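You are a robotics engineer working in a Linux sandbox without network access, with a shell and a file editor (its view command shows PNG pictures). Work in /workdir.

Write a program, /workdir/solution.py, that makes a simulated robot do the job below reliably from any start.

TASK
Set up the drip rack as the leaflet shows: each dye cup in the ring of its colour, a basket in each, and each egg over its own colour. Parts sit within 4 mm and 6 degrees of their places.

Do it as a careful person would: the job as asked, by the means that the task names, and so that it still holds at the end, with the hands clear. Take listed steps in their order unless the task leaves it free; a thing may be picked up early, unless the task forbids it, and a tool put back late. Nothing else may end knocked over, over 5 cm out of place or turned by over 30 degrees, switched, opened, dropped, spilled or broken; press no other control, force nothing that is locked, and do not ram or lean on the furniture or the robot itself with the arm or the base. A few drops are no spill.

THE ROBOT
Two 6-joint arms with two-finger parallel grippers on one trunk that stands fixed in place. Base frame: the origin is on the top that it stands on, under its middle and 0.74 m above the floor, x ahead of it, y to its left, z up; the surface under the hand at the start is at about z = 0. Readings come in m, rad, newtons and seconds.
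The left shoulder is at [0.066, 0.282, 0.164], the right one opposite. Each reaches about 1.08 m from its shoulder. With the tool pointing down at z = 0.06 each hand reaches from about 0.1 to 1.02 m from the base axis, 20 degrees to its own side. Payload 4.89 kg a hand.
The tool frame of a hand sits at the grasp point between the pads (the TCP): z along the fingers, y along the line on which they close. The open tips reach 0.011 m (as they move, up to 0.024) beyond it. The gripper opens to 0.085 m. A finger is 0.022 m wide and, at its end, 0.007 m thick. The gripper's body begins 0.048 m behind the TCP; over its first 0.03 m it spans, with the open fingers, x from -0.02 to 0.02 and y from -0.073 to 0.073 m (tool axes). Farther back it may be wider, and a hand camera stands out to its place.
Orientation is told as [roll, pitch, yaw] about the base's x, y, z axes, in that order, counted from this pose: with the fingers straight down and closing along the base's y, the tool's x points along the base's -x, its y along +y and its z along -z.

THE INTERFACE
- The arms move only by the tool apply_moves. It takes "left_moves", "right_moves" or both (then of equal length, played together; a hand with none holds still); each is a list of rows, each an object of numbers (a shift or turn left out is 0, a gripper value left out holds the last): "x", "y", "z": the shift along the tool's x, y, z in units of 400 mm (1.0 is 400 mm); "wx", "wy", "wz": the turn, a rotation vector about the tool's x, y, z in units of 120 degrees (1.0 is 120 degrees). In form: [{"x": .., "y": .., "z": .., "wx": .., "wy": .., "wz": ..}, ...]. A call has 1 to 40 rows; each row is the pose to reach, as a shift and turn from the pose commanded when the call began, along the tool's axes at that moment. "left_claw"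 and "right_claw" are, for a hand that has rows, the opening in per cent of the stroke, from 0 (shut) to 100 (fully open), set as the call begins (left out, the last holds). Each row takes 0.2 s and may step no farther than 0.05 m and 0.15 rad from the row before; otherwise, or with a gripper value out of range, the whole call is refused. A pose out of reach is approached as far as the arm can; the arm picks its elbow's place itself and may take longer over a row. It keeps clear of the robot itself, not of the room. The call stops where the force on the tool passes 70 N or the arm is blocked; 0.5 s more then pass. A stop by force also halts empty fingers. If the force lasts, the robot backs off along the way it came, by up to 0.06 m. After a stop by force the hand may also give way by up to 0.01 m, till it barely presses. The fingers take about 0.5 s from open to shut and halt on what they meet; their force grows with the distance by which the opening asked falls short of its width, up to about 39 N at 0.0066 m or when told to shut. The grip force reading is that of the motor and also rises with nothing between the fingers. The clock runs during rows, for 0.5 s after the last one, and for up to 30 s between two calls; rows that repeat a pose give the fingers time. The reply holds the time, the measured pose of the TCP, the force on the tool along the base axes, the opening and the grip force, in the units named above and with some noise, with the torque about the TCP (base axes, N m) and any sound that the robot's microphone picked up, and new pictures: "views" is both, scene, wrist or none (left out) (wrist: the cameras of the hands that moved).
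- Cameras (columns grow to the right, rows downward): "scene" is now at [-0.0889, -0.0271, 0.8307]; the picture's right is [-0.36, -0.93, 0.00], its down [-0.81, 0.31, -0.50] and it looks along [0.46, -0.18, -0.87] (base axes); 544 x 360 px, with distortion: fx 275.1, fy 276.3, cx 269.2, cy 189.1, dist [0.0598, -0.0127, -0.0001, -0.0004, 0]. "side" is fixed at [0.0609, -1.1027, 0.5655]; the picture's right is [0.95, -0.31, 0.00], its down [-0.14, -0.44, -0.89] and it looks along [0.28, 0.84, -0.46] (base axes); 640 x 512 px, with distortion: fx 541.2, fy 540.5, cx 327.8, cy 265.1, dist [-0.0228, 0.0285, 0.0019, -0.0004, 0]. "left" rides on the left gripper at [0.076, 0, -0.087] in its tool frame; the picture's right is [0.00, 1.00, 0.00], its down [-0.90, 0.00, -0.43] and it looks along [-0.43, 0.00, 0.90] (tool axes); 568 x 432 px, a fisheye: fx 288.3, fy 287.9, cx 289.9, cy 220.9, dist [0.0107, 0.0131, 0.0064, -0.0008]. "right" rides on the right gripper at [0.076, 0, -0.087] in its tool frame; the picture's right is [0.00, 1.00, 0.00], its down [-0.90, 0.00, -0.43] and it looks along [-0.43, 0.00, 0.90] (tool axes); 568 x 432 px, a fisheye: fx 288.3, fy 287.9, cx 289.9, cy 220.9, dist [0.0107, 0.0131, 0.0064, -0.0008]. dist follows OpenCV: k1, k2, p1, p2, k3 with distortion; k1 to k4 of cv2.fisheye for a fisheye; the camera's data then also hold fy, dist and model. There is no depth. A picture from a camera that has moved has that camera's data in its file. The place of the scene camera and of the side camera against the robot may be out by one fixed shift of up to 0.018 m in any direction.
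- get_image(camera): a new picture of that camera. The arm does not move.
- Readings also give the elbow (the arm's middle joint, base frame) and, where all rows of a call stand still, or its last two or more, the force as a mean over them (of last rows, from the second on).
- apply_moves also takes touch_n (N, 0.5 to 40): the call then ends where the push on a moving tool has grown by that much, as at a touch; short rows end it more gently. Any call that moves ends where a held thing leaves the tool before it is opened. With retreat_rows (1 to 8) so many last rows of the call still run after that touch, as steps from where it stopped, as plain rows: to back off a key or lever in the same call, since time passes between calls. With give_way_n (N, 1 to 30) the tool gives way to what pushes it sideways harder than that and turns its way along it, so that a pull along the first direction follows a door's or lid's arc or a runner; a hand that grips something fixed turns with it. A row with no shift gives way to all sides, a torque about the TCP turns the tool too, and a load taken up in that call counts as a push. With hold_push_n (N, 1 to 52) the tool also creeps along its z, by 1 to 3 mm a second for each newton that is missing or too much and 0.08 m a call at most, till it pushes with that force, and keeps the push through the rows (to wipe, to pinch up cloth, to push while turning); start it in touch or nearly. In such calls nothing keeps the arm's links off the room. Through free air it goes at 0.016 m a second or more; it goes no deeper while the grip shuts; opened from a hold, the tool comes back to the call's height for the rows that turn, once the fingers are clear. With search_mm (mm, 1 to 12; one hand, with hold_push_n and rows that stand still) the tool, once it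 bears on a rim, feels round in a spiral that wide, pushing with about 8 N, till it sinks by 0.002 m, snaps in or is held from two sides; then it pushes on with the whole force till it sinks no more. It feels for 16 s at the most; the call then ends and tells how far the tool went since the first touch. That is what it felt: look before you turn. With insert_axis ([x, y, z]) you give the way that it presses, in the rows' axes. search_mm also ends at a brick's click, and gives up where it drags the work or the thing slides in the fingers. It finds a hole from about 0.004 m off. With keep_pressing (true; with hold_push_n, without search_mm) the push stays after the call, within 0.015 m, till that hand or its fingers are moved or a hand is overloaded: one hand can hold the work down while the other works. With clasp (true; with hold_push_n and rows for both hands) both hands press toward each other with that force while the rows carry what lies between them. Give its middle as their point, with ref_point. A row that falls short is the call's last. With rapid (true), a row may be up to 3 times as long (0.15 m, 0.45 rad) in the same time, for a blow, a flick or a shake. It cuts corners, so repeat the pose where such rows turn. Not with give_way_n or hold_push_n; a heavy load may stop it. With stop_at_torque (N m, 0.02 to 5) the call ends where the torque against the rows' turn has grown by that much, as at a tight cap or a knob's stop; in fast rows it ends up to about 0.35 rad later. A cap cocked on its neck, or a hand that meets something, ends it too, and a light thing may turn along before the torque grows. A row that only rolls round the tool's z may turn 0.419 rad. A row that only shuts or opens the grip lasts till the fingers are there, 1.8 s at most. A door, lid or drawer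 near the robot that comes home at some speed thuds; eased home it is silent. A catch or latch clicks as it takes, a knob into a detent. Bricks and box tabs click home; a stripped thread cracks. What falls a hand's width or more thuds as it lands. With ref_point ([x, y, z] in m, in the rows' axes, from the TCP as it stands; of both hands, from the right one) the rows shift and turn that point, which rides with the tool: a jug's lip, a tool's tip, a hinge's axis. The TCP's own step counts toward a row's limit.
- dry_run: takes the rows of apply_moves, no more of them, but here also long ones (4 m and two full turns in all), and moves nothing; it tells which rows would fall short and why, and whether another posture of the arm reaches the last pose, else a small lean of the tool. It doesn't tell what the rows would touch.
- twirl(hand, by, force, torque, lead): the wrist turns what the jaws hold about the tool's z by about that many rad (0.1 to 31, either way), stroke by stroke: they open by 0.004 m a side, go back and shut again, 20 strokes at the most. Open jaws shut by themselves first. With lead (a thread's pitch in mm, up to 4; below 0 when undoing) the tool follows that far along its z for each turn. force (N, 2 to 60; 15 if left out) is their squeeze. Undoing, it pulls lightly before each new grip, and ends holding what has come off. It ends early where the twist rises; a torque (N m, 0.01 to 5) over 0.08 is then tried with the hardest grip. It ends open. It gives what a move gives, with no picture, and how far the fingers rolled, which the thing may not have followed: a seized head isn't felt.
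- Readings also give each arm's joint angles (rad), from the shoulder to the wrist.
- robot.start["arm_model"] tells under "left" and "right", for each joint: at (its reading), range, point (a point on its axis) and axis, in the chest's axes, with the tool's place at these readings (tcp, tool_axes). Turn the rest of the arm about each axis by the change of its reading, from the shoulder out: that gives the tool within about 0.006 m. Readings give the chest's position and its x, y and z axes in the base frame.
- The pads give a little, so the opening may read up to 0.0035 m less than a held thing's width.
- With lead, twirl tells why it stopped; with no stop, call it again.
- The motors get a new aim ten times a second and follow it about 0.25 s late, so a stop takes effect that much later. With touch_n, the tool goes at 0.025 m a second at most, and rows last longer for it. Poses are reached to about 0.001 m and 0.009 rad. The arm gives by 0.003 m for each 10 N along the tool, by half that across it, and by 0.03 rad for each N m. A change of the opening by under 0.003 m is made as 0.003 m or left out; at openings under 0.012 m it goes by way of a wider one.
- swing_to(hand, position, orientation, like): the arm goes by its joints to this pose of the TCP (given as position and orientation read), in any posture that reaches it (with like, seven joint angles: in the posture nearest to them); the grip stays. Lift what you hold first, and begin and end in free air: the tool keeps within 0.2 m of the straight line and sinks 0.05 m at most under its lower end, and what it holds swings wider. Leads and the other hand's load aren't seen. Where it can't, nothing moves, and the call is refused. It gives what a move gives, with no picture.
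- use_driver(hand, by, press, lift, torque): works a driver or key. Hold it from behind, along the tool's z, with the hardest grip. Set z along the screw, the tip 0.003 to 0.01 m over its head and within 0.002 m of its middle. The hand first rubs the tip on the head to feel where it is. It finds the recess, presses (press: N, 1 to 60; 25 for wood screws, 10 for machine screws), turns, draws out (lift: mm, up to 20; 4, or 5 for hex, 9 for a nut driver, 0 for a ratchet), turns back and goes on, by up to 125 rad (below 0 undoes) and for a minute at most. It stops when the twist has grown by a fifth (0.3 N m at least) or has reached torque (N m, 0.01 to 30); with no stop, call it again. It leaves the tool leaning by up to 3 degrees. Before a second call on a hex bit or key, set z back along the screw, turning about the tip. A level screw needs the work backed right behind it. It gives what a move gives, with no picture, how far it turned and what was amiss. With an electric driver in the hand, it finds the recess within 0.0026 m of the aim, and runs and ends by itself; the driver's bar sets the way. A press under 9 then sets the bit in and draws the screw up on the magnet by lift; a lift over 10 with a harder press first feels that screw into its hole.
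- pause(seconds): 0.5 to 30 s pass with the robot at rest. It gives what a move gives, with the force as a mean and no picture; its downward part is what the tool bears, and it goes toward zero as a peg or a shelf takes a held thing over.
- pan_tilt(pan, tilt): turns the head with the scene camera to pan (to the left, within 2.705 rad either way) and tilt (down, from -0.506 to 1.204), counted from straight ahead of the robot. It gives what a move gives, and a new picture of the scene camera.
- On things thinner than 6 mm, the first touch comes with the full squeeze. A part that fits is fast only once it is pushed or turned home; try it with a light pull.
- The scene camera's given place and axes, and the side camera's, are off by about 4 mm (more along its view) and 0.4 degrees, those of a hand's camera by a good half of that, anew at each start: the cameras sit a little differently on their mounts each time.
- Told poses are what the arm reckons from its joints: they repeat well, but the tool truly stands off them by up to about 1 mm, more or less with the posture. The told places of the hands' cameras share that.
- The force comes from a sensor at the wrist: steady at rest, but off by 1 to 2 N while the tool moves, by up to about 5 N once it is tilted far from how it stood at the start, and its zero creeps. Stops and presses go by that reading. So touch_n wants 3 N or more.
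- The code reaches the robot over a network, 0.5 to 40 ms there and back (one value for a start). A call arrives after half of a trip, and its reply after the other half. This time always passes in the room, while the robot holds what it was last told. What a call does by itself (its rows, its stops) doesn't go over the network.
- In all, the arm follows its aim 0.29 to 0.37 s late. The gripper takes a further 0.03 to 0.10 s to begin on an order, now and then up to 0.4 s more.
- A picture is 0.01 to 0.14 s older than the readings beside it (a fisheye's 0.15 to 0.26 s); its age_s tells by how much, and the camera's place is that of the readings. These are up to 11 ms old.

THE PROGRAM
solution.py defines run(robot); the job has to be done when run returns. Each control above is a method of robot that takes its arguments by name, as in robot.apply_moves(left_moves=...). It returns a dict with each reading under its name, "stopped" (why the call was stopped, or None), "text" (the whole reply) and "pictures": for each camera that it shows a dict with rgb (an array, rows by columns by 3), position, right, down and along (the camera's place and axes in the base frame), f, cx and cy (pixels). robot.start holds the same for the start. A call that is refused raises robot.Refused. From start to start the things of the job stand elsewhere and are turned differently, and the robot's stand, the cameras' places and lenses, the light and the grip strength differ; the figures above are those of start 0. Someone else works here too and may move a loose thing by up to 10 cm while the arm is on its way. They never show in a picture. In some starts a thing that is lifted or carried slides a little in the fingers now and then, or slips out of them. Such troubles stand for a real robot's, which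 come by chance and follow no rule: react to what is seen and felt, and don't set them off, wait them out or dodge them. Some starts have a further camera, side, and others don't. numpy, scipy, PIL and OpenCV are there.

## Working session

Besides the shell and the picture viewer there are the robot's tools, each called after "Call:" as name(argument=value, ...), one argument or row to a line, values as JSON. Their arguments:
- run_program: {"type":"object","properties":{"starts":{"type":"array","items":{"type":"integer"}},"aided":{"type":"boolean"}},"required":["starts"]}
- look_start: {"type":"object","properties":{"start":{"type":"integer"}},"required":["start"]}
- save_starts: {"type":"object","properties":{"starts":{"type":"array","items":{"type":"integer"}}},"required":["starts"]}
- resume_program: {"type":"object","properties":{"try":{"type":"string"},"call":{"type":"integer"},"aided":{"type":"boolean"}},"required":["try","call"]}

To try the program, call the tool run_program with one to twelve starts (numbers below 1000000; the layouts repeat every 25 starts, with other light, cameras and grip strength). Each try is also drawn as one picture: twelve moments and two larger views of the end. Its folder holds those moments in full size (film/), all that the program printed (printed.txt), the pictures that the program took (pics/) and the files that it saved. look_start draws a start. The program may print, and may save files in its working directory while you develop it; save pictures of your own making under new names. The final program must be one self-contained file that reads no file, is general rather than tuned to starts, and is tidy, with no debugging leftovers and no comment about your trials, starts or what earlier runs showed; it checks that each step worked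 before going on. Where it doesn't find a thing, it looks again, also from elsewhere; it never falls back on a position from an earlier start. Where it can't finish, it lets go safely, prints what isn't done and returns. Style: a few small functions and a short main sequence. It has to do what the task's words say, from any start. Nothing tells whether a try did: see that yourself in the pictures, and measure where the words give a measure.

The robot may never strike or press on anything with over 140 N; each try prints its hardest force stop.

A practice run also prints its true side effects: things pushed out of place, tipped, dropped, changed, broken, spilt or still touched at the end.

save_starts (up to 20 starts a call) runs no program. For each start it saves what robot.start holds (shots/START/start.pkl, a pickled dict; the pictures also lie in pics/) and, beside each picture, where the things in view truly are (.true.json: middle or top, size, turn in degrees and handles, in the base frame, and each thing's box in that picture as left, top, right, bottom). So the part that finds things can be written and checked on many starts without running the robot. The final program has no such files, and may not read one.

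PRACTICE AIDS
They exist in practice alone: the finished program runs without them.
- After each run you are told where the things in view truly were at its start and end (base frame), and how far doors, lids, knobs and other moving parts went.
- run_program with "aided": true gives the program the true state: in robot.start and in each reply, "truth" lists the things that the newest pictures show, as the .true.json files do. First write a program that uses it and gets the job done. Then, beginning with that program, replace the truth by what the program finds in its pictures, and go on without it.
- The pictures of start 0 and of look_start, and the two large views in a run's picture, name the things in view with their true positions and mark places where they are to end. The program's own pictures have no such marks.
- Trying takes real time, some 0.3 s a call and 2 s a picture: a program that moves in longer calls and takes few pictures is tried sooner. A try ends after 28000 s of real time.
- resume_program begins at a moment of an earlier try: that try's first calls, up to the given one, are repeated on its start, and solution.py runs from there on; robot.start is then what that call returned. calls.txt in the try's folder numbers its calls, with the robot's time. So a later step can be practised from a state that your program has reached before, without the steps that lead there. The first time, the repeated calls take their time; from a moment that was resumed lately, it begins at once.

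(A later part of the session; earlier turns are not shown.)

```bash
cd /workdir && cat src/30_vision.py src/40_plan.py
```

```text
# ---------------------------------------------------------------- seeing

FLAT = np.array([0.02, 0.02, 1e-5, 1e-4, 1e-4, 0.5])    # slack of a fit: shifts and turns, base axes
FREE = np.array([0.005, 0.005, 0.005, 0.1, 0.1, 0.1])
LEVEL = np.array([0.003, 0.003, 0.002, 1e-4, 1e-4, 1e-4])
ROCK = np.array([1e-5, 1e-5, 0.002, 0.3, 0.3, 1e-3])
MOUNT = np.array([0.002, 0.002, 0.002, 0.005, 0.005, 0.005])
CELL = 0.003
TABLE = np.array([-0.1, -1.3, 0]), (300, 600)       # the corner of the table's map, and its cells along x and y


class Camera:
    """What is learnt about the hand's camera: how it sits on its mount, and how it shows the table's wood."""

    def __init__(self):
        self.mount, self.wood = np.eye(4), (0.15, -0.65)

    def shades(self, rgb):
        """How much each pixel has of each colour, and where it may show the bare table."""
        red, green, blue = np.moveaxis(np.log(rgb + 4), -1, 0)
        u, v = red - green, blue - green
        wood = (abs(u - 0.2) < 0.15) & (abs(v + 0.7) < 0.4)
        if wood.mean() > 0.3:
            self.wood = np.median(u[wood]), np.median(v[wood])
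        u, v = u - self.wood[0], v - self.wood[1]
        margins = {'red': np.minimum(u - 0.25, u + 0.5 * v - 0.1), 'yellow': np.minimum(-v - 0.3, 0.4 - abs(u)),
                   'green': np.minimum(-u - 0.45, -v - 0.3 * u), 'blue': np.minimum(-u - 0.35, v + 0.3 * u - 0.1)}
        maps = {name: np.clip(margin / 0.25 + 0.8, 0, 3) for name, margin in margins.items()}
        plain = cv2.morphologyEx(green, cv2.MORPH_GRADIENT, np.ones((3, 3))) < 0.2
        wood = plain & (cv2.blur(u - 0.3 * v, (3, 3)) > -0.055) & (u < 0.25) & (v > -0.45)
        usual = cv2.resize(ndimage.median_filter(green[::8, ::8], 15), green.shape[::-1])
        for name, mask in (('wood', wood), ('bare', wood & (green < usual + 0.22))):
            maps[name] = cv2.dilate(cv2.erode(np.float32(mask), np.ones((11, 11))), np.ones((9, 9)))
        return dict(maps, white=2 * np.minimum(red, blue + 0.3), bright=3 * np.max([red, green, blue], 0))


class View:
    """A picture from the hand's camera."""

    def __init__(self, camera, picture, tool, opening):
        self.lens, self.mount, self.told = picture, camera.mount, np.eye(4)
        self.told[:3] = np.transpose([picture[key] for key in ('right', 'down', 'along', 'position')])
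        rgb = cv2.GaussianBlur(picture['rgb'].astype(np.float32), (0, 0), 0.7)
        clear = cv2.erode(np.float32(cv2.blur(rgb.max(-1), (3, 3)) > 4), np.ones((7, 7)), borderValue=0)
        balls = gripper(opening)[:-2]
        for centre, radius in zip(self.local(carry(tool, balls[:, :3])), balls[:, 3]):
            size = picture['f'] * radius / norm(centre) + 3
            cv2.circle(clear, self.pixels(centre).astype(int).tolist(), int(size), 0, -1)
        self.maps = {name: np.int16(100 * image) for name, image in dict(camera.shades(rgb), rgb=rgb, clear=clear).items()}

    def local(self, points):
        return carry(np.linalg.inv(self.told @ self.mount), points)

    def faces(self, part):
        centre = self.local(part.place[None])[0]
        return centre[2] > 0.5 * norm(centre)

    def heights(self, points, floor=np.eye(4)):
        """The heights of points of the camera's frame over the table, or over another plane."""
        return carry(np.linalg.inv(floor) @ self.told @ self.mount, points)[:, 2]

    def pixels(self, points):
        """Where points of the camera's frame show in the picture."""
        off = norm(points[..., :2])[..., None] + 1e-9
        angle = np.arctan2(off, points[..., 2:])
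        bent = angle * np.polyval(np.r_[self.lens['dist'][::-1], 1], angle * angle)
        return points[..., :2] * bent / off * [self.lens['f'], self.lens['fy']] + [self.lens['cx'], self.lens['cy']]

    def read(self, name, pixels):
        count, image = pixels.size // 2, self.maps[name]
        rows = np.resize(pixels.astype(np.float32), (count // 256 + 1, 256, 2))
        values = cv2.remap(image, rows, None, cv2.INTER_LINEAR).reshape(-1, *image.shape[2:])
        return values[:count].reshape(pixels.shape[:-1] + image.shape[2:]) * np.float32(0.01)

    def table(self, height):
        """Where the cells of a level plane over the table show."""
        corner, size = TABLE
        coarse = corner + CELL * grid(*(np.arange(2, count, 5) for count in size), [height / CELL])
        return cv2.resize(np.float32(self.pixels(self.local(coarse))).reshape(size[0] // 5, -1, 2), size[::-1])

    def outline(self, points, count=48):
        """Evenly spaced points on the silhouette of a convex piece, and its outward normals in the picture."""
        pixels = self.pixels(points)
        flat = points[:, :2] / points[:, 2:]
        hull = cv2.convexHull(flat.astype(np.float32), returnPoints=False)[:, 0]
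        hull = np.r_[hull, hull[0]]
        along = np.r_[0, np.cumsum(norm(np.diff(pixels[hull], axis=0)))]
        marks = np.linspace(0, along[-1], count, endpoint=False)
        rim = np.stack([np.interp(marks, along, values) for values in points[hull].T], -1)
        ahead = self.pixels(np.roll(rim, -1, 0)) - self.pixels(np.roll(rim, 1, 0))
        return rim, unit(ahead[:, ::-1] * [1, -1])

    def relief(self, piece, pose):
        """The share of a convex piece's silhouette, its foot left out, along which an edge of any colour runs."""
        points, normals = self.outline(self.local(carry(pose, piece)))
        pixels = self.pixels(points) + np.array([-1.2, 0, 1.2])[:, None, None] * normals
        across, along = (norm(np.log((self.read('rgb', pixels + step) + 4) / (self.read('rgb', pixels - step) + 4)))
                         for step in (0.8 * normals, 0.8 * normals[:, ::-1] * [1, -1]))
        shown = (self.read('clear', pixels[1]) > 0.9) & (self.heights(points, pose) > 0.003)
        return np.clip((across - along).max(0) / 0.12, 0, 1)[shown].sum() / max(shown.sum(), 15)

    def edges(self, colour, points, normals, reach):
        """For each outline point: pixels along its normal to the edge of the colour, and how sure that is."""
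        start = self.pixels(points)
        steps = np.linspace(-1, 1, 21) * (reach * self.lens['f'] / norm(points) + 1)[:, None]

        def at(name, offsets):
            return self.read(name, start[:, None] + offsets[..., None] * normals[:, None])

        def slope(offsets):
            return norm(at('rgb', offsets + 0.8) - at('rgb', offsets - 0.8))

        change = np.clip(at(colour, steps - 2) - at(colour, steps + 2), 0, 1)
        best = np.argmax(change * np.sqrt(slope(steps)), 1)[:, None]
        near = np.take_along_axis(steps, best, 1) + np.linspace(-1.5, 1.5, 13)
        peak = slope(near)
        peak = np.maximum(peak - 0.6 * peak.max(1, keepdims=True), 0) + 1e-9
        return dot(near, peak) / peak.sum(1), np.take_along_axis(change, best, 1)[:, 0]


def traces(part, views, reach):
    """Per view and outline: the view, the points in its frame, their normals, edge offsets and certainties."""
    for view in views:
        if view.faces(part):
            eye = np.linalg.inv(part.pose) @ view.told[:, 3]
            for piece in part.kind.outlines:
                if piece.opens and piece.opens * unit(eye[:3] - piece.points.mean(0))[2] < 0.2:
                    continue
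                points, normals = view.outline(view.local(carry(part.pose, piece.points)))
                shown = view.read('clear', view.pixels(points)) > 0.9
                shown &= view.heights(points) > (part.kind.sunk if part.ring else -1)
                if shown.sum() > 12:
                    points, normals = points[shown], normals[shown] * (-1 if piece.opens else 1)
                    yield view, points, normals, *view.edges(piece.shade or part.colour, points, normals, reach)


def slopes(view, points, normals, centre):
    """How far outline points move along their normals as a part, or else the camera, shifts and turns."""
    pull = np.stack([dot(view.pixels(points + 1e-5 * axis) - view.pixels(points), normals) / 1e-5 for axis in (X, Y, Z)], -1)
    to_base = (view.told @ view.mount)[:3, :3].T
    return np.c_[pull @ to_base, np.cross(points - view.local(centre[None]), pull) @ to_base, -pull, np.cross(pull, points)]


def fit(part, views, slack, reaches=(0.008, 0.004, 0.002, 0.001)):
    """The part, moved so that its outlines lie on the edges in the pictures.

    With twelve values of slack, the last six let the camera move on its mount as well.
    """
    change, moved = np.zeros(len(slack)), replace(part)
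    pivot = part.place + part.kind.pivot * part.pose[:3, 2]
    for reach in reaches:
        found = list(traces(moved, views, reach))
        if not found:
            break
        rates = np.concatenate([slopes(*trace[:3], pivot + change[:3]) for trace in found])[:, :len(slack)]
        rates[:, 3:6] -= part.kind.round * np.outer(rates[:, 3:6] @ moved.pose[:3, 2], moved.pose[:3, 2])
        offsets, sure = np.concatenate([trace[3:] for trace in found], 1)
        step = np.zeros(len(slack))
        for width in np.array([4, 2, 1, 1]) * (0.4 + 200 * reach):
            weighted = rates.T * sure / (1 + ((offsets - rates @ step) / width) ** 2) ** 2
            step = np.linalg.solve(weighted @ rates + np.diag(slack ** -2), weighted @ offsets - change / slack ** 2)
        change += step
        moved.pose = frame(pivot + change[:3], change[3:6]) @ frame(-pivot) @ part.pose
        if len(slack) > 6:
            views[0].mount[:] = frame(change[6:9], change[9:])
    agree = {}
    for view, _, _, offsets, sure in traces(moved, views, 0.001):
        agree.setdefault(view, []).extend(sure / (1 + offsets ** 2))
    best = max(min(len(views), 3), round(0.6 * len(agree)))
    moved.match = sum(sorted(sum(values) / max(len(values), 30) for values in agree.values())[-best:]) / best
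    return moved


def spots(kind, colour, views, count):
    """The places that look most like a kind of thing in the pictures, laid flat on the table."""
    height, inner, outer, past = kind.mark
    radius = CELL * np.hypot(*np.mgrid[-20:21, -20:21])
    on, off = (radius >= inner) & (radius <= outer), (abs(radius - past - 0.004) < 0.004) | (radius < inner - 0.012)
    total, shown = 0, 1
    for view in views:
        pixels = view.table(height)
        shade = view.read(colour, pixels).clip(max=2 if colour in COLOURS else None)
        whole = cv2.erode(view.read('clear', pixels), np.uint8(radius < past)) > 0.9
        total, shown = total + whole * cv2.filter2D(shade, -1, on / on.sum() - off / off.sum()), shown + whole
    likeness = total / shown
    rows, columns = np.nonzero((likeness == cv2.dilate(likeness, np.ones((15, 15)))) & (likeness > 0.1))
    best = np.argsort(-likeness[rows, columns])[:count]
    return TABLE[0] + CELL * np.c_[rows, columns, 0 * rows][best]


def turned(basket, views, trust=0.0):
    """A basket, spun so that its spokes lie on white in the pictures, and its tab on edges with a bright top.

    `trust` is a head start for the spoke at which the tab is believed to be.
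    """
    if basket.kind is not BASKET or tilt(basket.pose) > 90:
        return basket
    views = [view for view in views if view.faces(basket)]

    def whiteness(view, marks, poses):
        pixels = view.pixels(view.local(carry(poses, marks)))
        flange = np.median(view.read('white', view.pixels(view.local(carry(basket.pose, lathe(0.032, 0))))))
        return np.where(view.read('clear', pixels) > 0.9, view.read('white', pixels) - flange, 0).mean(-1)

    def tab(view, pose):
        return view.relief(TAB, pose) + 0.3 * np.clip(whiteness(view, TAB_TOP, pose) + 0.7, -1.5, 0)

    poses = basket.pose @ about(Z, np.arange(-30, 30))
    spokes = sum((whiteness(view, SPOKES, poses) for view in views), np.zeros(60))
    poses = poses[np.argmax(spokes)] @ spun(np.eye(4), 6)
    tabs = [sum(tab(view, pose) + trust * (index == 0) for view in views) for index, pose in enumerate(poses)]
    return replace(basket, pose=poses[np.argmax(tabs)])


def recognise(kind, colour, spot, views):
    """The best fit of a kind of thing at rest near a spot."""
    parts = [fit(Part(kind, colour, frame(spot) @ kind.rests[0]), views, FLAT)]
    if kind is EGG or parts[0].match < 0.7:
        parts += [fit(Part(kind, colour, frame(spot) @ pose), views, FLAT) for pose in kind.rests[1:]]
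    return max(parts, key=lambda part: part.match)


def find(kind, colour, views, known, count=1):
    """Up to so many things of a kind that the pictures show apart from the known ones."""
    found = []
    for spot in spots(kind, colour, views, count + 5):
        if sum(part.match > 0.6 for part in found) < count:
            part = recognise(kind, colour, spot, views)
            if part.match > 0.45 and all(norm(part.place - other.place) > 0.035 for other in known + found):
                found.append(part)
    return [turned(part, views) for part in sorted(found, key=lambda part: -part.match)[:count]]


def settled(part, holder, views):
    """How a part sits in the rack. An egg can only rock in its basket, so each picture is lined up on that."""
    if part.kind is EGG:
        holder.pose = fit(holder, views, LEVEL).pose
        for view in views:
            view.told = frame(holder.place - fit(holder, [view], LEVEL * [1, 1, 0.2, 1, 1, 1], (0.002, 0.001)).place) @ view.told
        part = replace(part, pose=frame(holder.place + (EGG.seat - BASKET.seat) * Z))
    fits = [fit(part, views, {CUP: LEVEL, BASKET: FREE, EGG: ROCK}[part.kind])]
    if fits[0].match < 0.55:
        for side, lean in grid(range(0, 360, 60), (20, 50, 90)):
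            askew = raised(part.pose, 0.005) @ about(Z, side) @ about(Y, lean) @ about(Z, -side)
            fits.append(fit(replace(part, pose=askew), views, FREE))
    return turned(max(fits, key=lambda fit: fit.match + 0.1 * (fit is fits[0])), views, 0.1)


def find_rack(views):
    """The rack, its frame on the table with x toward the back, and the place of each ring in that frame."""
    rings = [max((recognise(RING, colour, spot, views) for spot in spots(RING, colour, views, 3)),
                 key=lambda ring: ring.match) for colour in COLOURS]
    places = np.array([ring.place for ring in rings]) - RING_HEIGHT * Z
    middle = places.mean(0)
    row = np.linalg.svd(places - middle)[2][0]
    row *= np.sign(row[1])
    slots = {colour: (round(dot(place - middle, row) / RING_PITCH - 0.5) + 0.5) * RING_PITCH * Y
             for colour, place in zip(COLOURS, places)}
    outlines = [Outline(piece.points + slots[colour] + RING_HEIGHT * Z, piece.opens, colour)
                for colour in COLOURS for piece in RING.outlines]
    kind = Kind('rack', outlines, box((-0.048, -0.19, 0.002), (0.048, 0.19, RING_HEIGHT), 0.008), (), [], round=False)
    return fit(Part(kind, '', frame(middle, -np.arcsin(row[0]) * Z)), views, FLAT), slots


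def unknown(view, parts):
    """Where a picture shows something other than the gripper and the known parts."""
    mask = view.maps['clear'].copy()
    for part in parts:
        points = view.local(carry(part.pose, part.kind.skin))
        points = points[points[:, 2] > 0.3 * norm(points)]
        if len(points):
            hull = cv2.convexHull(view.pixels(points).astype(np.int32))
            cv2.polylines(cv2.fillConvexPoly(mask, hull, 0), [hull], True, 0, 9)
    return mask


class Room:
    """The space left by the wall and by whatever else stands on the table: where the table shows through.

    Pictures from above can't tell how tall a thing is: what stands by the wall is taken for a leaflet that leans
    back from its foot, the rest as `LOW` at most.
    """
    VOXEL, LOW, TALLEST = 0.006, 0.15, 0.275
    CORNER, SIZE = np.array([-0.03, -1.25, 0.003]), (140, 300, 70)

    def __init__(self, views, parts, base):
        for view in views:
            view.maps['unknown'] = unknown(view, parts)
        cells = self.CORNER + self.VOXEL * grid(*map(np.arange, self.SIZE[:2]), [0])
        bare, strange = self.votes(views, 'bare', cells)
        table = (bare > np.maximum(strange, 1)).reshape(self.SIZE[:2]).sum(1) > 5
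        covered = (strange > 3 * bare) & (norm(cells[:, :2] - base[:2]) > 0.12)
        covered = ndimage.binary_opening(covered.reshape(self.SIZE[:2]), np.ones((4, 4))).ravel()
        tops = 2 * covered
        for layer in range(2, int(self.TALLEST / self.VOXEL)):
            wood, strange = self.votes(views, 'wood', cells[covered] + layer * self.VOXEL * Z)
            covered[covered] = strange >= 3 * wood
            tops += covered
        tops = tops.reshape(self.SIZE[:2])
        to_wall = self.VOXEL * (np.nonzero(table)[0].max() + 1 - np.arange(self.SIZE[0]))[:, None]
        from_foot = ndimage.maximum_filter1d(((tops > 0) & (to_wall < 0.245)).cumsum(0), 9)
        tops = np.minimum(tops, np.where(to_wall < 0.245, 1.9 * from_foot, self.LOW / self.VOXEL))
        tops = np.where(to_wall > 0, tops, 2 * self.SIZE[2])
        self.space = np.full(self.SIZE, np.inf, np.float32)
        for layer in range(self.SIZE[2]):
            beside = ndimage.distance_transform_edt(tops <= layer)[..., None]
            self.space[..., layer:] = np.minimum(self.space[..., layer:], np.hypot(beside, np.arange(self.SIZE[2] - layer)))
            self.space[..., layer] -= np.minimum(ndimage.distance_transform_edt(tops > layer), tops - layer).clip(0)

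    @staticmethod
    def votes(views, name, points):
        """How many pictures show the table at each point, and how many something strange."""
        table = strange = 0
        for view in views:
            pixels = view.pixels(view.local(points))
            counts, wood = view.read('unknown', pixels) > 0.9, view.read(name, pixels) > 0.5
            table, strange = table + (counts & wood), strange + (counts & ~wood)
        return table, strange

    def clearance(self, points):
        """Distance of points to the nearest such thing; below zero inside it."""
        index = np.moveaxis(points - self.CORNER, -1, 0) / self.VOXEL
        return self.VOXEL * (ndimage.map_coordinates(self.space, index, order=1, mode='nearest') - 0.5)


# ---------------------------------------------------------------- planning

LIFT = 0.15     # how far the hand stays above a grip on its way
POLE = (np.array([-0.06, 0, 0]), np.array([-0.1, 0, 0.85]), 0.04)      # carries the robot's head


@dataclass(eq=False)
class Grip:
    pose: np.ndarray    # of the tool, in the part's frame
    width: float        # of the part between the pads
    opening: float      # before and after
    cost: float
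    group: tuple        # grips of one group differ only by a spin about the part's axis
    final: bool         # exact enough to put the part in the rack

    @cached_property
    def balls(self):
        return np.r_[gripper(self.opening), gripper(self.width)[:6], gripper(self.width)[:6] * [1, -1, 1, 1]]


def grips(kind, point, depth, width, opening, spins, cost=0.0, corner=0.0, axes=np.eye(4), final=True):
    """Grips at all leans on a point of a part, so deep between the pads, that clear the part itself."""
    found, skin, balls = [], cKDTree(kind.skin), gripper(opening)
    for lean in range(-180, 180, 15):
        contact = frame((corner * np.sign(lean), 0, depth - fingertip(width)))
        for spin in spins:
            pose = frame(point) @ about(Z, spin) @ axes @ about(Y, lean) @ DOWN @ contact
            if (skin.query(carry(pose, balls[:, :3]))[0] > balls[:, 3] + 0.002).all():
                found.append(Grip(pose, width, opening, cost, (depth, lean, spin * (kind is BASKET)), final))
    return found


SPINS = range(0, 360, 15)
GRIPS = {CUP: grips(CUP, 0.0345 * Z, 0.017, 0.0675, STROKE, SPINS),
         BASKET: grips(BASKET, -0.001 * Z, 0.009, 0.074, STROKE, SPINS)
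         + grips(BASKET, -0.001 * Z, 0.005, 0.074, STROKE, SPINS, 2, final=False),
         EGG: grips(EGG, 0 * Z, 0.006, 0.0425, 0.064, SPINS, corner=0.005)
         + grips(EGG, 0 * Z, 0.002, 0.042, 0.054, SPINS, 3)
         + grips(EGG, 0 * Z, 0.012, 0.055, 0.072, [0], 4, axes=about(X, 90), final=False)}


def to_link(points, start, end, radius):
    start, axis = start[..., None, :], (end - start)[..., None, :]
    return norm(points - start - np.clip(dot(points - start, axis) / dot(axis, axis), 0, 1)[..., None] * axis) - radius


def beads(links):
    """Centres and radii of balls along links."""
    centres = [start + share * (end - start) for start, end, _ in links for share in np.linspace(0, 1, 6)]
    return np.stack(centres, -2), np.repeat([link[2] for link in links], 6)


def short_of(margin, clearance, scale):
    return (np.maximum(margin - clearance, 0) / scale) ** 2


class Planner:
    """Weighs poses and ways of one arm against the robot itself, the known things and the rest of the room."""

    def __init__(self, arm, parked, clearance, things, failed):
        self.arm, self.clearance, self.failed = arm, clearance, failed
        tool, links = parked.forward(PARKED)
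        self.fixed = [POLE, *links, (links[-1][1], tool[:3, 3], 0.08)]
        self.things = cKDTree(np.concatenate([[-Z], *(carry(thing.pose, thing.kind.skin) for thing in things)]))

    def hazard(self, tools, balls):
        """The cost of each tool pose; infinite where the arm can't be there or would touch something."""
        q = self.arm.inverse(tools)
        able, cost = ~np.isnan(q[:, 0]), np.full(len(tools), np.inf)
        if not able.any():
            return cost
        balls = np.broadcast_to(balls, (len(tools),) + balls.shape[-2:])[able]
        hand, sizes, links = carry(tools[able], balls[..., :3]), balls[..., 3], self.arm.forward(q[able])[1]
        (wrist, wrist_sizes), (upper, upper_sizes), (lower, lower_sizes) = beads(links[5:]), beads(links[1:5]), beads(links[4:])
        own = np.min([(to_link(hand, *link) - sizes).min(1) for link in links[:3] + links[4:5] + self.fixed]
                     + [(to_link(wrist, *link) - wrist_sizes).min(1) for link in links[:3] + self.fixed]
                     + [(to_link(upper, *link) - upper_sizes).min(1) for link in self.fixed], 0)
        near = (np.minimum(self.things.query(hand, distance_upper_bound=0.06)[0], hand[..., 2]) - sizes).min(1)
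        free = np.c_[self.clearance(hand) - sizes, self.clearance(lower) - lower_sizes - 0.015].min(1)
        costs = short_of(0.05, own, 0.015) + short_of(0.008, near, 0.004) + short_of(0.015, free, 0.007)
        costs += short_of(0.25, self.arm.leeway(q[able]), 0.1)
        cost[able] = np.where((own < 0.028) | (near < 0.001), np.inf, costs)
        return cost

    def effort(self, tools, balls):
        """The cost of coming straight down to each tool pose, and of leaving it."""
        balls = np.broadcast_to(balls, (len(tools),) + balls.shape[-2:])
        lean, askew = tilt(tools, -1), np.degrees(np.arcsin(np.clip(tools[:, 2, 1], -1, 1)))
        worst = np.where((lean < 70) & (abs(askew) < 25), 0, np.inf)
        for height in (0, LIFT, 0.012, 0.025, 0.04, 0.06, 0.09, 0.12):
            left = worst < np.inf
            worst[left] = np.maximum(worst[left], self.hazard(raised(tools[left], height), balls[left]))
        for pose in self.failed:
            close = (norm(tools[:, :2, 3] - pose[:2, 3]) < 0.015) & (norm(tools[:, :3, 2] - pose[:3, 2]) < 0.2)
            worst += close * np.where(turn_between(tools, pose) < 20, 6, 2)
        return worst + (lean / 40) ** 2 + (askew / 8) ** 2

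    def efforts(self, kind, pose):
        return self.effort(pose @ np.array([grip.pose for grip in GRIPS[kind]]), np.array([grip.balls for grip in GRIPS[kind]]))

    def route(self, goal, balls):
        """Cost and poses of the safest way to a tool pose, with the arm drawn up more or less at both ends."""
        ends, ways = np.array([self.arm.joints, self.arm.inverse(goal)]), []
        drawn_up = np.c_[ends[:, 0], np.tile(READY[1:5], (2, 1)), ends[:, 5]]
        for shares in grid([0, 0.3, 0.6, 1], [0, 0.3, 0.6, 1]):
            stops = np.r_[ends[:1], ends + shares[:, None] * (drawn_up - ends), ends[1:]]
            joints = np.linspace(stops[:-1], stops[1:], 200, axis=1).reshape(-1, 6)
            way = self.arm.forward(joints)[0]
            hazards = np.where(norm(joints[::8] - ends[0]) > 0.1, self.hazard(way[::8], balls), 0)
            ways.append((hazards.max() + hazards.mean() + 3 * norm(np.diff(way[:, :3, 3], axis=0)).sum(), way))
        return min(ways, key=lambda way: way[0])


def in_any_spin(kind, costs):
    """For each grip the least cost in its group, since the part may be left in any spin."""
    least = {}
    for grip, cost in zip(GRIPS[kind], costs):
        least[grip.group] = min(cost, least.get(grip.group, np.inf))
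    return [least[grip.group] for grip in GRIPS[kind]]
```

```bash
cd /workdir && ls runs | tail -20; grep -h TRIAL runs/024_*/log.txt | wc -l; grep -h TRIAL runs/024_*/log.txt | awk '$8==0 && $9==0' | head -80; cat fin.py ev.sh lg.sh
```

```text
021_start20
022_start20
023_start700
023_start703
023_start704
023_start707
023_start708
023_start709
023_start711
023_start713
023_start724
024_start0
024_start1
024_start12
024_start14
024_start20
024_start3
024_start5
024_start6
024_start7
267
TRIAL 3.9 -> want 0 got 3.2/3 0 0 0.003 0.006 up 0 gap 41.3 F22
TRIAL 6.0 -> want 0 got 0.7/0 0 0 0.003 0.0035 up 1 gap 41.3 F10
TRIAL 4.2 -> want 0 got 1.7/2 0 0 0.0012 0.0035 up -2 gap 41.5 F14
TRIAL 1.7 -> want 15 got 13.8/14 0 0 0.003 0.006 up 1 gap 40.8 F18
TRIAL 2.1 -> want 5 got 7.8/8 0 0 0.003 0.006 up 0 gap 41.5 F22
TRIAL 3.7 -> want 0 got 3.7/4 0 0 0.003 0.006 up 0 gap 41.3 F22
TRIAL 13.9 -> want 0 got 2.7/3 0 0 0.0012 0.006 up 0 gap 41.5 F23
TRIAL 9.8 -> want 0 got 2.7/3 0 0 0.003 0.006 up 1 gap 40.5 F21
TRIAL 11.3 -> want 0 got 1.4/2 0 0 0.003 0.0035 up 2 gap 40.8 F6
TRIAL 6.2 -> want 0 got 0.7/1 0 0 0.003 0.0035 up 1 gap 40.7 F8
TRIAL 7.9 -> want 0 got 2.3/2 0 0 0.0012 0.0035 up -2 gap 41.6 F16
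TRIAL 2.3 -> want 8 got 8.9/9 0 0 0.003 0.0035 up 1 gap 40.7 F11
TRIAL 6.9 -> want 0 got 0.4/1 0 0 0.003 0.006 up 0 gap 40.3 F25
TRIAL 0.4 -> want 5 got 6.0/6 0 0 0.0012 0.006 up -2 gap 41.2 F27
TRIAL 5.3 -> want 0 got 6.2/6 0 0 0.0012 0.006 up -2 gap 42.0 F26
TRIAL 0.7 -> want 8 got 7.2/8 0 0 0.0012 0.0035 up -2 gap 41.2 F15
TRIAL 0.2 -> want 15 got 14.6/16 0 0 0.003 0.0035 up 1 gap 40.9 F5
TRIAL 7.9 -> want 0 got 0.9/1 0 0 0.003 0.0035 up 0 gap 40.9 F5
TRIAL 0.4 -> want 5 got 7.3/7 0 0 0.003 0.0035 up 0 gap 41.2 F6
TRIAL 5.2 -> want 0 got 0.5/1 0 0 0.0012 0.0035 up -1 gap 41.7 F7
TRIAL 7.3 -> want 0 got 0.6/1 0 0 0.0012 0.0035 up -2 gap 42.0 F7
TRIAL 5.4 -> want 0 got 1.5/1 0 0 0.0012 0.006 up -2 gap 41.7 F14
TRIAL 8.4 -> want 0 got 0.8/1 0 0 0.0012 0.0035 up -2 gap 42.0 F7
TRIAL 1.3 -> want 5 got 6.1/6 0 0 0.003 0.006 up 1 gap 41.0 F21
TRIAL 0.2 -> want 6 got 6.4/7 0 0 0.003 0.0035 up 1 gap 40.6 F5
TRIAL 5.2 -> want 0 got 1.5/2 0 0 0.0012 0.0035 up -2 gap 42.1 F12
TRIAL 4.7 -> want 0 got 0.5/1 0 0 0.003 0.006 up 0 gap 41.3 F19
TRIAL 6.6 -> want 0 got 0.8/1 0 0 0.0012 0.006 up -1 gap 41.7 F21
TRIAL 7.5 -> want 0 got 6.2/7 0 0 0.0012 0.006 up -1 gap 41.0 F22
TRIAL 6.2 -> want 0 got 1.3/2 0 0 0.003 0.0035 up 0 gap 41.3 F8
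TRIAL 5.9 -> want 0 got 4.5/5 0 0 0.0012 0.006 up -2 gap 42.1 F20
TRIAL 4.5 -> want 0 got 1.0/2 0 0 0.003 0.006 up 0 gap 40.6 F20
TRIAL 1.0 -> want 6 got 7.6/8 0 0 0.0012 0.0035 up -2 gap 41.7 F12
TRIAL 0.6 -> want 6 got 6.0/7 0 0 0.0012 0.0035 up -2 gap 42.1 F12
TRIAL 2.6 -> want 15 got 14.6/15 0 0 0.0012 0.006 up 1 gap 40.9 F14
TRIAL 14.6 -> want 0 got 2.2/2 0 0 0.003 0.006 up 3 gap 40.3 F12
TRIAL 1.5 -> want 8 got 8.3/9 0 0 0.0012 0.006 up -1 gap 41.6 F17
TRIAL 8.3 -> want 0 got 2.8/3 0 0 0.0012 0.0035 up -1 gap 41.6 F8
TRIAL 2.8 -> want 5 got 4.9/5 0 0 0.003 0.006 up 0 gap 41.2 F14
TRIAL 4.9 -> want 0 got 0.7/0 0 0 0.0012 0.0035 up -2 gap 41.6 F7
TRIAL 6.3 -> want 0 got 3.6/3 0 0 0.003 0.006 up 0 gap 41.2 F16
TRIAL 4.5 -> want 0 got 2.0/2 0 0 0.003 0.006 up 0 gap 41.2 F16
TRIAL 0.4 -> want 15 got 14.0/14 0 0 0.0012 0.006 up -1 gap 41.6 F17
TRIAL 14.0 -> want 0 got 1.0/1 0 0 0.0012 0.0035 up -1 gap 41.9 F9
TRIAL 1.0 -> want 8 got 7.6/7 0 0 0.003 0.0035 up 0 gap 40.9 F4
TRIAL 1.3 -> want 8 got 8.3/8 0 0 0.0012 0.0035 up -1 gap 41.5 F11
TRIAL 8.5 -> want 0 got 3.5/3 0 0 0.003 0.006 up 0 gap 40.9 F19
TRIAL 0.3 -> want 5 got 4.6/5 0 0 0.0012 0.0035 up -2 gap 42.0 F13
TRIAL 4.6 -> want 0 got 2.0/2 0 0 0.0012 0.006 up -2 gap 41.5 F22
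TRIAL 13.9 -> want 0 got 3.0/3 0 0 0.003 0.006 up 3 gap 40.3 F15
TRIAL 5.7 -> want 0 got 4.6/5 0 0 0.0012 0.006 up -2 gap 41.5 F22
TRIAL 4.6 -> want 0 got 1.0/0 0 0 0.0012 0.006 up -2 gap 41.5 F22
TRIAL 6.8 -> want 0 got 0.1/1 0 0 0.0012 0.006 up -2 gap 41.5 F22
TRIAL 0.1 -> want 15 got 15.4/16 0 0 0.0012 0.006 up 0 gap 40.9 F18
TRIAL 13.6 -> want 0 got 1.0/2 0 0 0.003 0.006 up 1 gap 40.8 F10
TRIAL 10.9 -> want 0 got 1.8/2 0 0 0.0012 0.0035 up 0 gap 41.3 F6
TRIAL 15.7 -> want 0 got 1.8/2 0 0 0.0012 0.0035 up 0 gap 41.6 F6
TRIAL 5.0 -> want 0 got 1.3/1 0 0 0.0012 0.0035 up -2 gap 42.1 F7
TRIAL 1.3 -> want 8 got 8.0/8 0 0 0.003 0.006 up 0 gap 40.8 F12
TRIAL 13.9 -> want 0 got 1.4/2 0 0 0.0012 0.006 up 1 gap 40.8 F10
TRIAL 1.4 -> want 6 got 6.0/5 0 0 0.0012 0.0035 up -2 gap 42.1 F8
TRIAL 8.4 -> want 0 got 0.9/1 0 0 0.0012 0.0035 up -1 gap 41.6 F6
TRIAL 6.1 -> want 0 got 0.8/2 0 0 0.003 0.0035 up 0 gap 41.6 F6
TRIAL 0.8 -> want 15 got 16.5/18 0 0 0.003 0.006 up 1 gap 41.3 F11
TRIAL 16.5 -> want 0 got 2.4/3 0 0 0.0012 0.006 up 0 gap 41.6 F12
TRIAL 2.4 -> want 6 got 8.5/9 0 0 0.0012 0.0035 up -2 gap 41.6 F7
TRIAL 1.4 -> want 6 got 6.0/6 0 0 0.0012 0.0035 up -2 gap 42.0 F8
TRIAL 5.5 -> want 0 got 0.9/1 0 0 0.003 0.0035 up 0 gap 41.2 F4
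TRIAL 7.0 -> want 0 got 3.1/4 0 0 0.003 0.006 up 0 gap 41.2 F11
TRIAL 3.1 -> want 0 got 1.0/1 0 0 0.003 0.0035 up 0 gap 41.2 F6
TRIAL 5.8 -> want 0 got 1.0/1 0 0 0.003 0.006 up 0 gap 41.2 F12
TRIAL 8.2 -> want 0 got 1.2/2 0 0 0.003 0.006 up 0 gap 41.2 F11
TRIAL 15.1 -> want 0 got 2.6/2 0 0 0.0012 0.0035 up 0 gap 41.2 F5
TRIAL 6.9 -> want 0 got 1.7/2 0 0 0.003 0.006 up 0 gap 41.3 F14
TRIAL 1.7 -> want 15 got 14.3/15 0 0 0.0012 0.006 up 1 gap 40.6 F13
TRIAL 14.3 -> want 0 got 1.0/1 0 0 0.0012 0.0035 up 1 gap 41.0 F7
TRIAL 5.4 -> want 0 got 0.9/1 0 0 0.003 0.006 up 0 gap 41.3 F15
TRIAL 0.9 -> want 8 got 8.2/9 0 0 0.003 0.0035 up 0 gap 41.3 F9
TRIAL 2.8 -> want 5 got 4.3/4 0 0 0.0012 0.0035 up -1 gap 41.7 F9
TRIAL 4.3 -> want 0 got 4.4/4 0 0 0.0012 0.006 up -2 gap 42.1 F18
"""final offsets per start from aided logs: python fin.py 011"""
import sys,pickle,glob,numpy as np
COL=('red','yellow','green','blue')
def final(d):
    L=pickle.load(open(d+'/log.pkl','rb'));last={};rack=None
    for p in L['pics']:
        for t in p['truth']:
            if t['name']=='drip rack': rack=t
    if rack is None: return 'no truth'
    c=np.array(rack['centre'])
    for p in L['pics']:
        for t in p['truth']:
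            k=t['name'].split()[-1]
            if k in('cup','basket','egg'):
                for i in range(4):
                    o=np.array(t['centre'])-[c[0],c[1]+.132-.088*i,{'cup':.056,'basket':.1,'egg':.1}[k]]
                    if np.hypot(*o[:2])<.03 and abs(o[2])<.035: last[k,i]=(o*1e3,t)
    s=''
    for k in('cup','basket','egg'):
        s+=' %s:'%k[0]
        for i in range(4):
            if (k,i) not in last: s+=' --';continue
            o,t=last[k,i];s+=' %.1f/%d'%(np.linalg.norm(o),t['tilt'])+('/%+d'%((t['yaw']+90+180)%360-180) if k=='basket' else '' if t['name'].startswith(COL[i]) else 'WRONG')
    return s
if __name__=='__main__':
  for a in sys.argv[1:]:
    for d in sorted(glob.glob('runs/%s*'%a)): print(d[5:],final(d))
# events of runs: sh ev.sh '015_start2' [pattern] [max lines]   (glob allowed)
for d in /workdir/runs/$1; do echo "== ${d##*/}"; grep -E "${2:-MISHAP|SHORT|LEANT|MOVED|SLID|NOTRAVEL|SOUND|REDO|STAGE|Trace|Error}" $d/log.txt | sed -E 's/stopped in row [0-9]+ \(right hand\): //; s/the force on the tool changed by as much as was asked; the/touch/; s/ +/ /g; s/; the commanded pose.*//' | cut -c1-${W:-150} | head -${3:-24}; done
# short log: sh lg.sh 022_start20 [exclude pattern] [max]
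grep -vE "${2:-locate| aim }" /workdir/runs/$1/log.txt | sed -E 's/stopped in row [0-9]+ \(right hand\): //; s/the force on the tool changed by as much as was asked; the/touch/; s/ +/ /g; s/; the commanded pose.*//' | cut -c1-${W:-165} | head -${3:-70}
```

```bash
cd /workdir && python fin.py 023; grep -h REDO runs/023_*/log.txt | awk '{print $5}' | sort | uniq -c; grep -h "seen white basket" runs/023_*/log.txt | sed -E 's/.*dyaw/dyaw/' | awk '{printf "%s/%s ", $2,$4}'; echo; grep -h "seen .* cup" runs/023_*/log.txt | grep -oE "E[0-9.]+" | tr '\n' ' '
```

```text
023_start700  c: 1.0/0 1.0/0 1.4/0 0.0/0 b: 1.4/0/+0 0.0/0/+2 1.4/0/+2 1.4/0/-1 e: 1.4/3 0.0/1 1.4/1 1.4/2
023_start703  c: 1.0/0 1.0/0 1.0/0 1.0/0 b: 1.0/0/+1 2.0/0/-2 1.0/0/-1 1.0/0/-2 e: 1.0/1 2.0/3 1.0/1 1.0/2
023_start704  c: 0.0/0 1.0/0 1.0/0 -- b: -- -- -- -- e: -- -- -- --
023_start707  c: 1.4/0 1.0/0 1.0/0 1.4/0 b: 1.0/0/+0 0.0/0/+1 1.0/0/-2 1.0/0/+1 e: 1.4/2 1.0/3 1.0/2 1.0/1
023_start708  c: 1.0/0 1.4/0 1.4/0 1.0/0 b: 1.4/0/+1 1.4/0/-1 1.4/0/+1 2.2/0/+0 e: 1.4/4 2.2/3 1.0/3 2.2/4
023_start709  c: 1.4/0 1.0/0 1.4/0 1.4/0 b: 3.2/0/-2 1.0/0/-1 1.4/0/-2 2.2/0/+1 e: 2.2/1 1.4/2 1.4/2 2.2/2
023_start711  c: 1.4/0 1.4/0 1.0/0 1.0/0 b: 2.0/0/-4 1.4/0/+0 1.4/0/+1 1.0/0/+1 e: 2.0/1 1.4/2 1.4/1 1.0/0
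023_start713  c: 1.0/0 0.0/0 0.0/0 1.0/0 b: 1.0/0/+0 0.0/0/-2 1.4/0/+0 1.0/0/+1 e: 1.0/2 0.0/3 1.4/2 1.4/2
023_start724  c: 1.0/0 1.4/0 0.0/0 1.4/0 b: 2.0/0/-3 1.0/0/+2 1.0/0/-2 1.4/0/-2 e: 2.0/1 1.0/2 0.0/6 1.4/2
      2 basket
     24 egg
1.0/E0.50 -0.0/E0.45 1.0/E0.50 -0.0/E0.40 -0.0/E0.30 1.0/E0.31 1.0/E0.22 -0.0/E0.20 -0.0/E0.28 -0.0/E0.67 1.0/E0.17 -0.0/E0.39 -0.0/E0.33 0.0/E0.09 0.0/E0.45 0.0/E0.37 0.0/E0.30 1.0/E0.51 1.0/E0.39 0.0/E0.33 1.0/E0.35 -0.0/E0.26 -1.0/E0.26 1.0/E0.17 -1.0/E0.14 -1.0/E0.50 0.0/E1.17 0.0/E0.24 -2.0/E0.17 0.0/E0.25 -1.0/E0.26 0.0/E0.33 1.0/E0.21 1.0/E0.33 
E0.35 E0.23 E0.28 E0.31 E0.30 E0.48 E0.32 E0.32 E0.81 E0.41 E12.21 E1.24 E0.27 E0.24 E0.49 E1.14 E1.20 E0.84 E1.15 E15.22 E1.16 E1.12 E1.02 E1.07 E1.23 E0.40 E0.27 E0.38 E0.28 E0.25 E0.41 E0.14 E0.29 E0.19 E0.28 E0.41 E0.38 E0.16 E0.33 E0.40 E0.32 E0.31 E0.20 E0.23 E0.17 E0.28 E0.26 E0.35 E0.17 
```

```bash
cd /workdir && W=190 sh lg.sh 023_start708 "locate| aim |egg|basket" 48; echo; W=190 sh lg.sh 023_start704 "locate| aim |egg|basket|seen" 26
```

```text
#49 survey 174s rack 0.91: rc0.77 yc0.72 gc0.65 bc0.69 re0.90 ye0.83 ge0.81 be0.90 wb0.86 wb0.85 wb0.83 wb0.81
#49 t94 plan blue cup at [ 0.469 -0.307 0.038] -> blue cost 0.0 grip (0.017, 0, 0) lean 0
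 #54 grip blue cup m0.69 err [-0.3 1. -0.5] tilt 0.0/0 
 #58 t130 STOP the held thing left the tool
 #58 MISHAP something is in the way
#96 survey 117s rack 0.91: rc0.76 yc0.74 gc0.61 bc0.80 re0.88 ye0.83 ge0.75 be0.76 wb0.85 wb0.85 wb0.83 wb0.80
#96 t197 plan yellow cup at [ 0.601 -0.295 0.038] -> yellow cost 0.0 grip (0.017, 0, 0) lean 0
 #100 grip yellow cup m0.74 err [ 0.1 1.2 -0.5] tilt 0.0/0 
 #104 t228 STOP the held thing left the tool
 #104 MISHAP something is in the way
#137 survey 110s rack 0.91: rc0.75 yc0.79 gc0.65 bc0.78 re0.88 ye0.84 ge0.76 be0.81 wb0.86 wb0.85 wb0.83 wb0.80
#137 t280 plan red cup at [ 0.21 -0.392 0.038] -> red cost 1.6 grip (0.017, -30, 0) lean 30
 #142 grip red cup m0.75 err [-0.9 0.3 -0.5] tilt 0.0/0 
 #147 load red cup m0.73 err [0.2 1.4 0.3] tilt 0.7/0 | held err [ 0. 0.1 -0.6] tilt 0.0/0 gap 66.3 F4
 #149 load red cup m0.77 err [-0.2 0.9 0.4] tilt 0.6/0 | held err [-0.1 -0.1 -0.1] tilt 0.2/0 gap 66.3 F3
 #151 load red cup m0.73 err [-0.1 0.9 0.6] tilt 0.8/0 | held err [-0. -0.2 -0. ] tilt 0.3/0 gap 66.3 F4
 #166 seen red cup m0.69 err [0.6 0.7 0.3] tilt 0.0/0 red E0.25 views 4
#166 t354 plan yellow cup at [ 0.575 -0.203 0.031] -> yellow cost 3.6 grip (0.017, 60, 0) lean 25
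 #170 grip yellow cup m0.79 err [ 1.2 0.1 -0.5] tilt 85.0/85 
 #175 load yellow cup m0.67 err [ 0.9 -0.2 -0.5] tilt 85.1/85 | held err [ 1. 0.2 -0.1] tilt 85.0/85 gap 66.3 F4
 #177 load yellow cup m0.54 err [-2.8 -1.1 4.4] tilt 8.3/1 | held err [ 0.6 -1.6 0.4] tilt 0.3/1 gap 66.3 F4
 #179 load yellow cup m0.61 err [0.4 1.2 0.1] tilt 2.0/1 | held err [ 0.8 -1. -0.3] tilt 0.1/1 gap 66.3 F4
 #194 seen yellow cup m0.74 err [ 0.3 0.7 -0.1] tilt 0.0/0 yellow E0.41 views 4
#194 t411 plan green cup at [ 0.213 -0.281 0.037] -> green STAGE [ 0.55 -0.2 0.04] left cost 8.2 grip (0.017, 0, 0) lean 0
 #210 grip green cup m0.65 err [ 0.3 0.6 -0.5] tilt 0.0/0 
 #215 load green cup m0.54 err [-0.3 -0.8 0. ] tilt 0.2/0 | held err [ 0.2 -0.6 0.6] tilt 0.0/0 gap 67.7 F6
 #218 load green cup m0.35 err [-2.2 1.2 -0.6] tilt 5.2/0 | held err [0.5 0.3 2. ] tilt 0.3/0 gap 67.7 F6
 #220 load green cup m0.59 err [ 1.6 -1. -0.2] tilt 0.5/1 | held err [1.1 0.1 2.1] tilt 0.3/1 gap 67.7 F6
#265 survey 78s rack 0.91: gc0.70 bc0.80 re0.88 ye0.86 ge0.76 be0.77 wb0.87 wb0.86 wb0.82 wb0.81
#265 t543 plan green cup at [ 0.55 -0.2 0.037] -> green cost 0.0 grip (0.017, 0, 0) lean 0
 #270 grip green cup m0.70 err [ 0. 1.3 -0.5] tilt 0.0/0 
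 #275 load green cup m0.66 err [ 0.4 0.5 -0.2] tilt 0.2/0 | held err [0.7 0.1 0.2] tilt 0.0/0 gap 67.3 F6
 #277 load green cup m0.48 err [ 0.1 0.2 -0.4] tilt 0.1/1 | held err [0. 0.1 0.1] tilt 0.4/1 gap 67.3 F7
 #279 load green cup m0.56 err [ 0.4 0.7 -0.1] tilt 0.8/0 | held err [0.5 0.8 0.5] tilt 0.1/0 gap 67.3 F6
 #294 seen green cup m0.64 err [0.1 0.3 0.1] tilt 0.0/0 green E0.14 views 4
#294 t622 plan blue cup at [ 0.319 -0.375 0.031] -> blue STAGE [ 0.28 -0.9 0.03] right cost 8.2 grip (0.017, 105, 0) lean 20
 #298 grip blue cup m0.80 err [-0.4 0. -0.5] tilt 85.0/85 
 #303 load blue cup m0.47 err [-0.5 1.2 1.9] tilt 85.4/85 | held err [ 0.9 -0.8 0.2] tilt 85.0/85 gap 67.7 F6
 #305 load blue cup m0.52 err [-1.1 1.1 0.1] tilt 84.2/85 | held err [ 0.7 -0.9 -0.5] tilt 85.4/85 gap 67.7 F6
 #307 load blue cup m0.57 err [0. 1.5 0.5] tilt 85.2/85 | held err [ 0.3 -0.3 -0.4] tilt 85.1/85 gap 67.7 F6
#342 survey 94s rack 0.91: bc0.85 re0.87 ye0.84 ge0.74 be0.90 wb0.85 wb0.85 wb0.84 wb0.81
#342 t720 plan blue cup at [ 0.282 -0.897 0.031] -> blue cost 18.5 grip (0.017, -30, 0) lean 55
 #348 grip blue cup m0.85 err [-0.6 0.6 -0.5] tilt 85.0/85 
 #352 t767 STOP the held thing left the tool
 #352 MISHAP something is in the way
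#386 survey 88s rack 0.91: bc0.67 re0.88 ye0.84 ge0.77 be0.91 wb0.86 wb0.84 wb0.84 wb0.81
#386 t824 plan blue cup at [ 0.314 -0.922 0.038] -> blue cost 0.5 grip (0.017, -15, 0) lean 15
 #391 grip blue cup m0.67 err [-0.6 0.6 -0.5] tilt 0.0/0 

#43 survey 199s rack 0.93: rc0.73 yc0.78 gc0.68 bc0.72 re0.96 ye0.80 ge0.90 be0.86 wb0.88 wb0.87 wb0.86 wb0.85
#43 t84 plan blue cup at [0.547 0.076 0.037] -> blue cost 0.0 grip (0.017, 0, 0) lean 0
 #47 grip blue cup m0.72 err [-0.3 -1. -0.5] tilt 0.0/0 
 #52 load blue cup m0.55 err [-0.6 -0.7 0.1] tilt 1.0/1 | held err [-0.5 0.7 0.6] tilt 0.4/1 gap 66.4 F18
 #53 t118 STOP the held thing left the tool
 #53 t118 SOUND ['heard: thud']
 #53 NOTRAVEL something is in the way [ 0.42 -0.44 0.24]
 #53 MISHAP something is in the way
#125 survey 343s rack 0.93: rc0.75 yc0.78 gc0.69 re0.95 ye0.80 ge0.92 be0.85 wb0.90 wb0.88 wb0.88 wb0.87
#125 t290 plan green cup at [ 0.148 -0.131 0.037] -> green cost 0.0 grip (0.017, 0, 0) lean 0
 #130 grip green cup m0.69 err [-0.1 -1. -0.5] tilt 0.0/0 
 #135 load green cup m0.69 err [-0.3 -1.1 -0.7] tilt 0.2/0 | held err [-0. -0.4 -0.2] tilt 0.0/0 gap 67.2 F18
 #137 load green cup m0.66 err [ 0.1 -0.7 0.2] tilt 0.3/0 | held err [ 0.3 -0.1 0.6] tilt 0.4/0 gap 67.2 F18
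 #139 load green cup m0.64 err [-0.7 -0.5 -0.2] tilt 0.5/0 | held err [-0.4 0. 0.3] tilt 0.1/0 gap 67.2 F18
 #141 t323 STOP touch [ 0.417 -0.35 0.091] [1.1, 0.5, 0.4]
#153 t352 plan red cup at [0.103 0.025 0.038] -> red cost 0.0 grip (0.017, 0, 0) lean 0
 #158 grip red cup m0.75 err [ 0.2 -0.9 -0.5] tilt 0.0/0 
 #163 load red cup m0.89 err [ 0.3 -1. 0.4] tilt 0.4/0 | held err [-0.1 0.2 0.3] tilt 0.0/0 gap 67.2 F18
 #166 load red cup m0.76 err [-0.9 -1. 0.4] tilt 0.7/0 | held err [-1. -0.6 0.6] tilt 0.2/0 gap 67.2 F18
 #168 load red cup m0.72 err [-0.8 -0.7 0.5] tilt 0.5/0 | held err [-0.8 0.1 0.8] tilt 0.3/0 gap 67.2 F18
#182 t416 plan yellow cup at [0.325 0.003 0.038] -> yellow cost 0.0 grip (0.017, 0, 0) lean 0
 #187 grip yellow cup m0.78 err [-0. -1.1 -0.5] tilt 0.0/0 
 #192 load yellow cup m0.65 err [-0.3 -1.3 -0.4] tilt 1.2/0 | held err [-0.5 -0.7 -0.6] tilt 0.3/0 gap 66.4 F17
 #195 load yellow cup m0.70 err [-0.3 -0.3 0. ] tilt 0.7/0 | held err [-0.3 0.9 -0.1] tilt 0.2/0 gap 66.4 F17
 #197 load yellow cup m0.68 err [ 0.3 -0.9 0.7] tilt 0.4/0 | held err [0.4 0.1 0.6] tilt 0.2/0 gap 66.4 F17
 #212 MISHAP a part is not in sight
```

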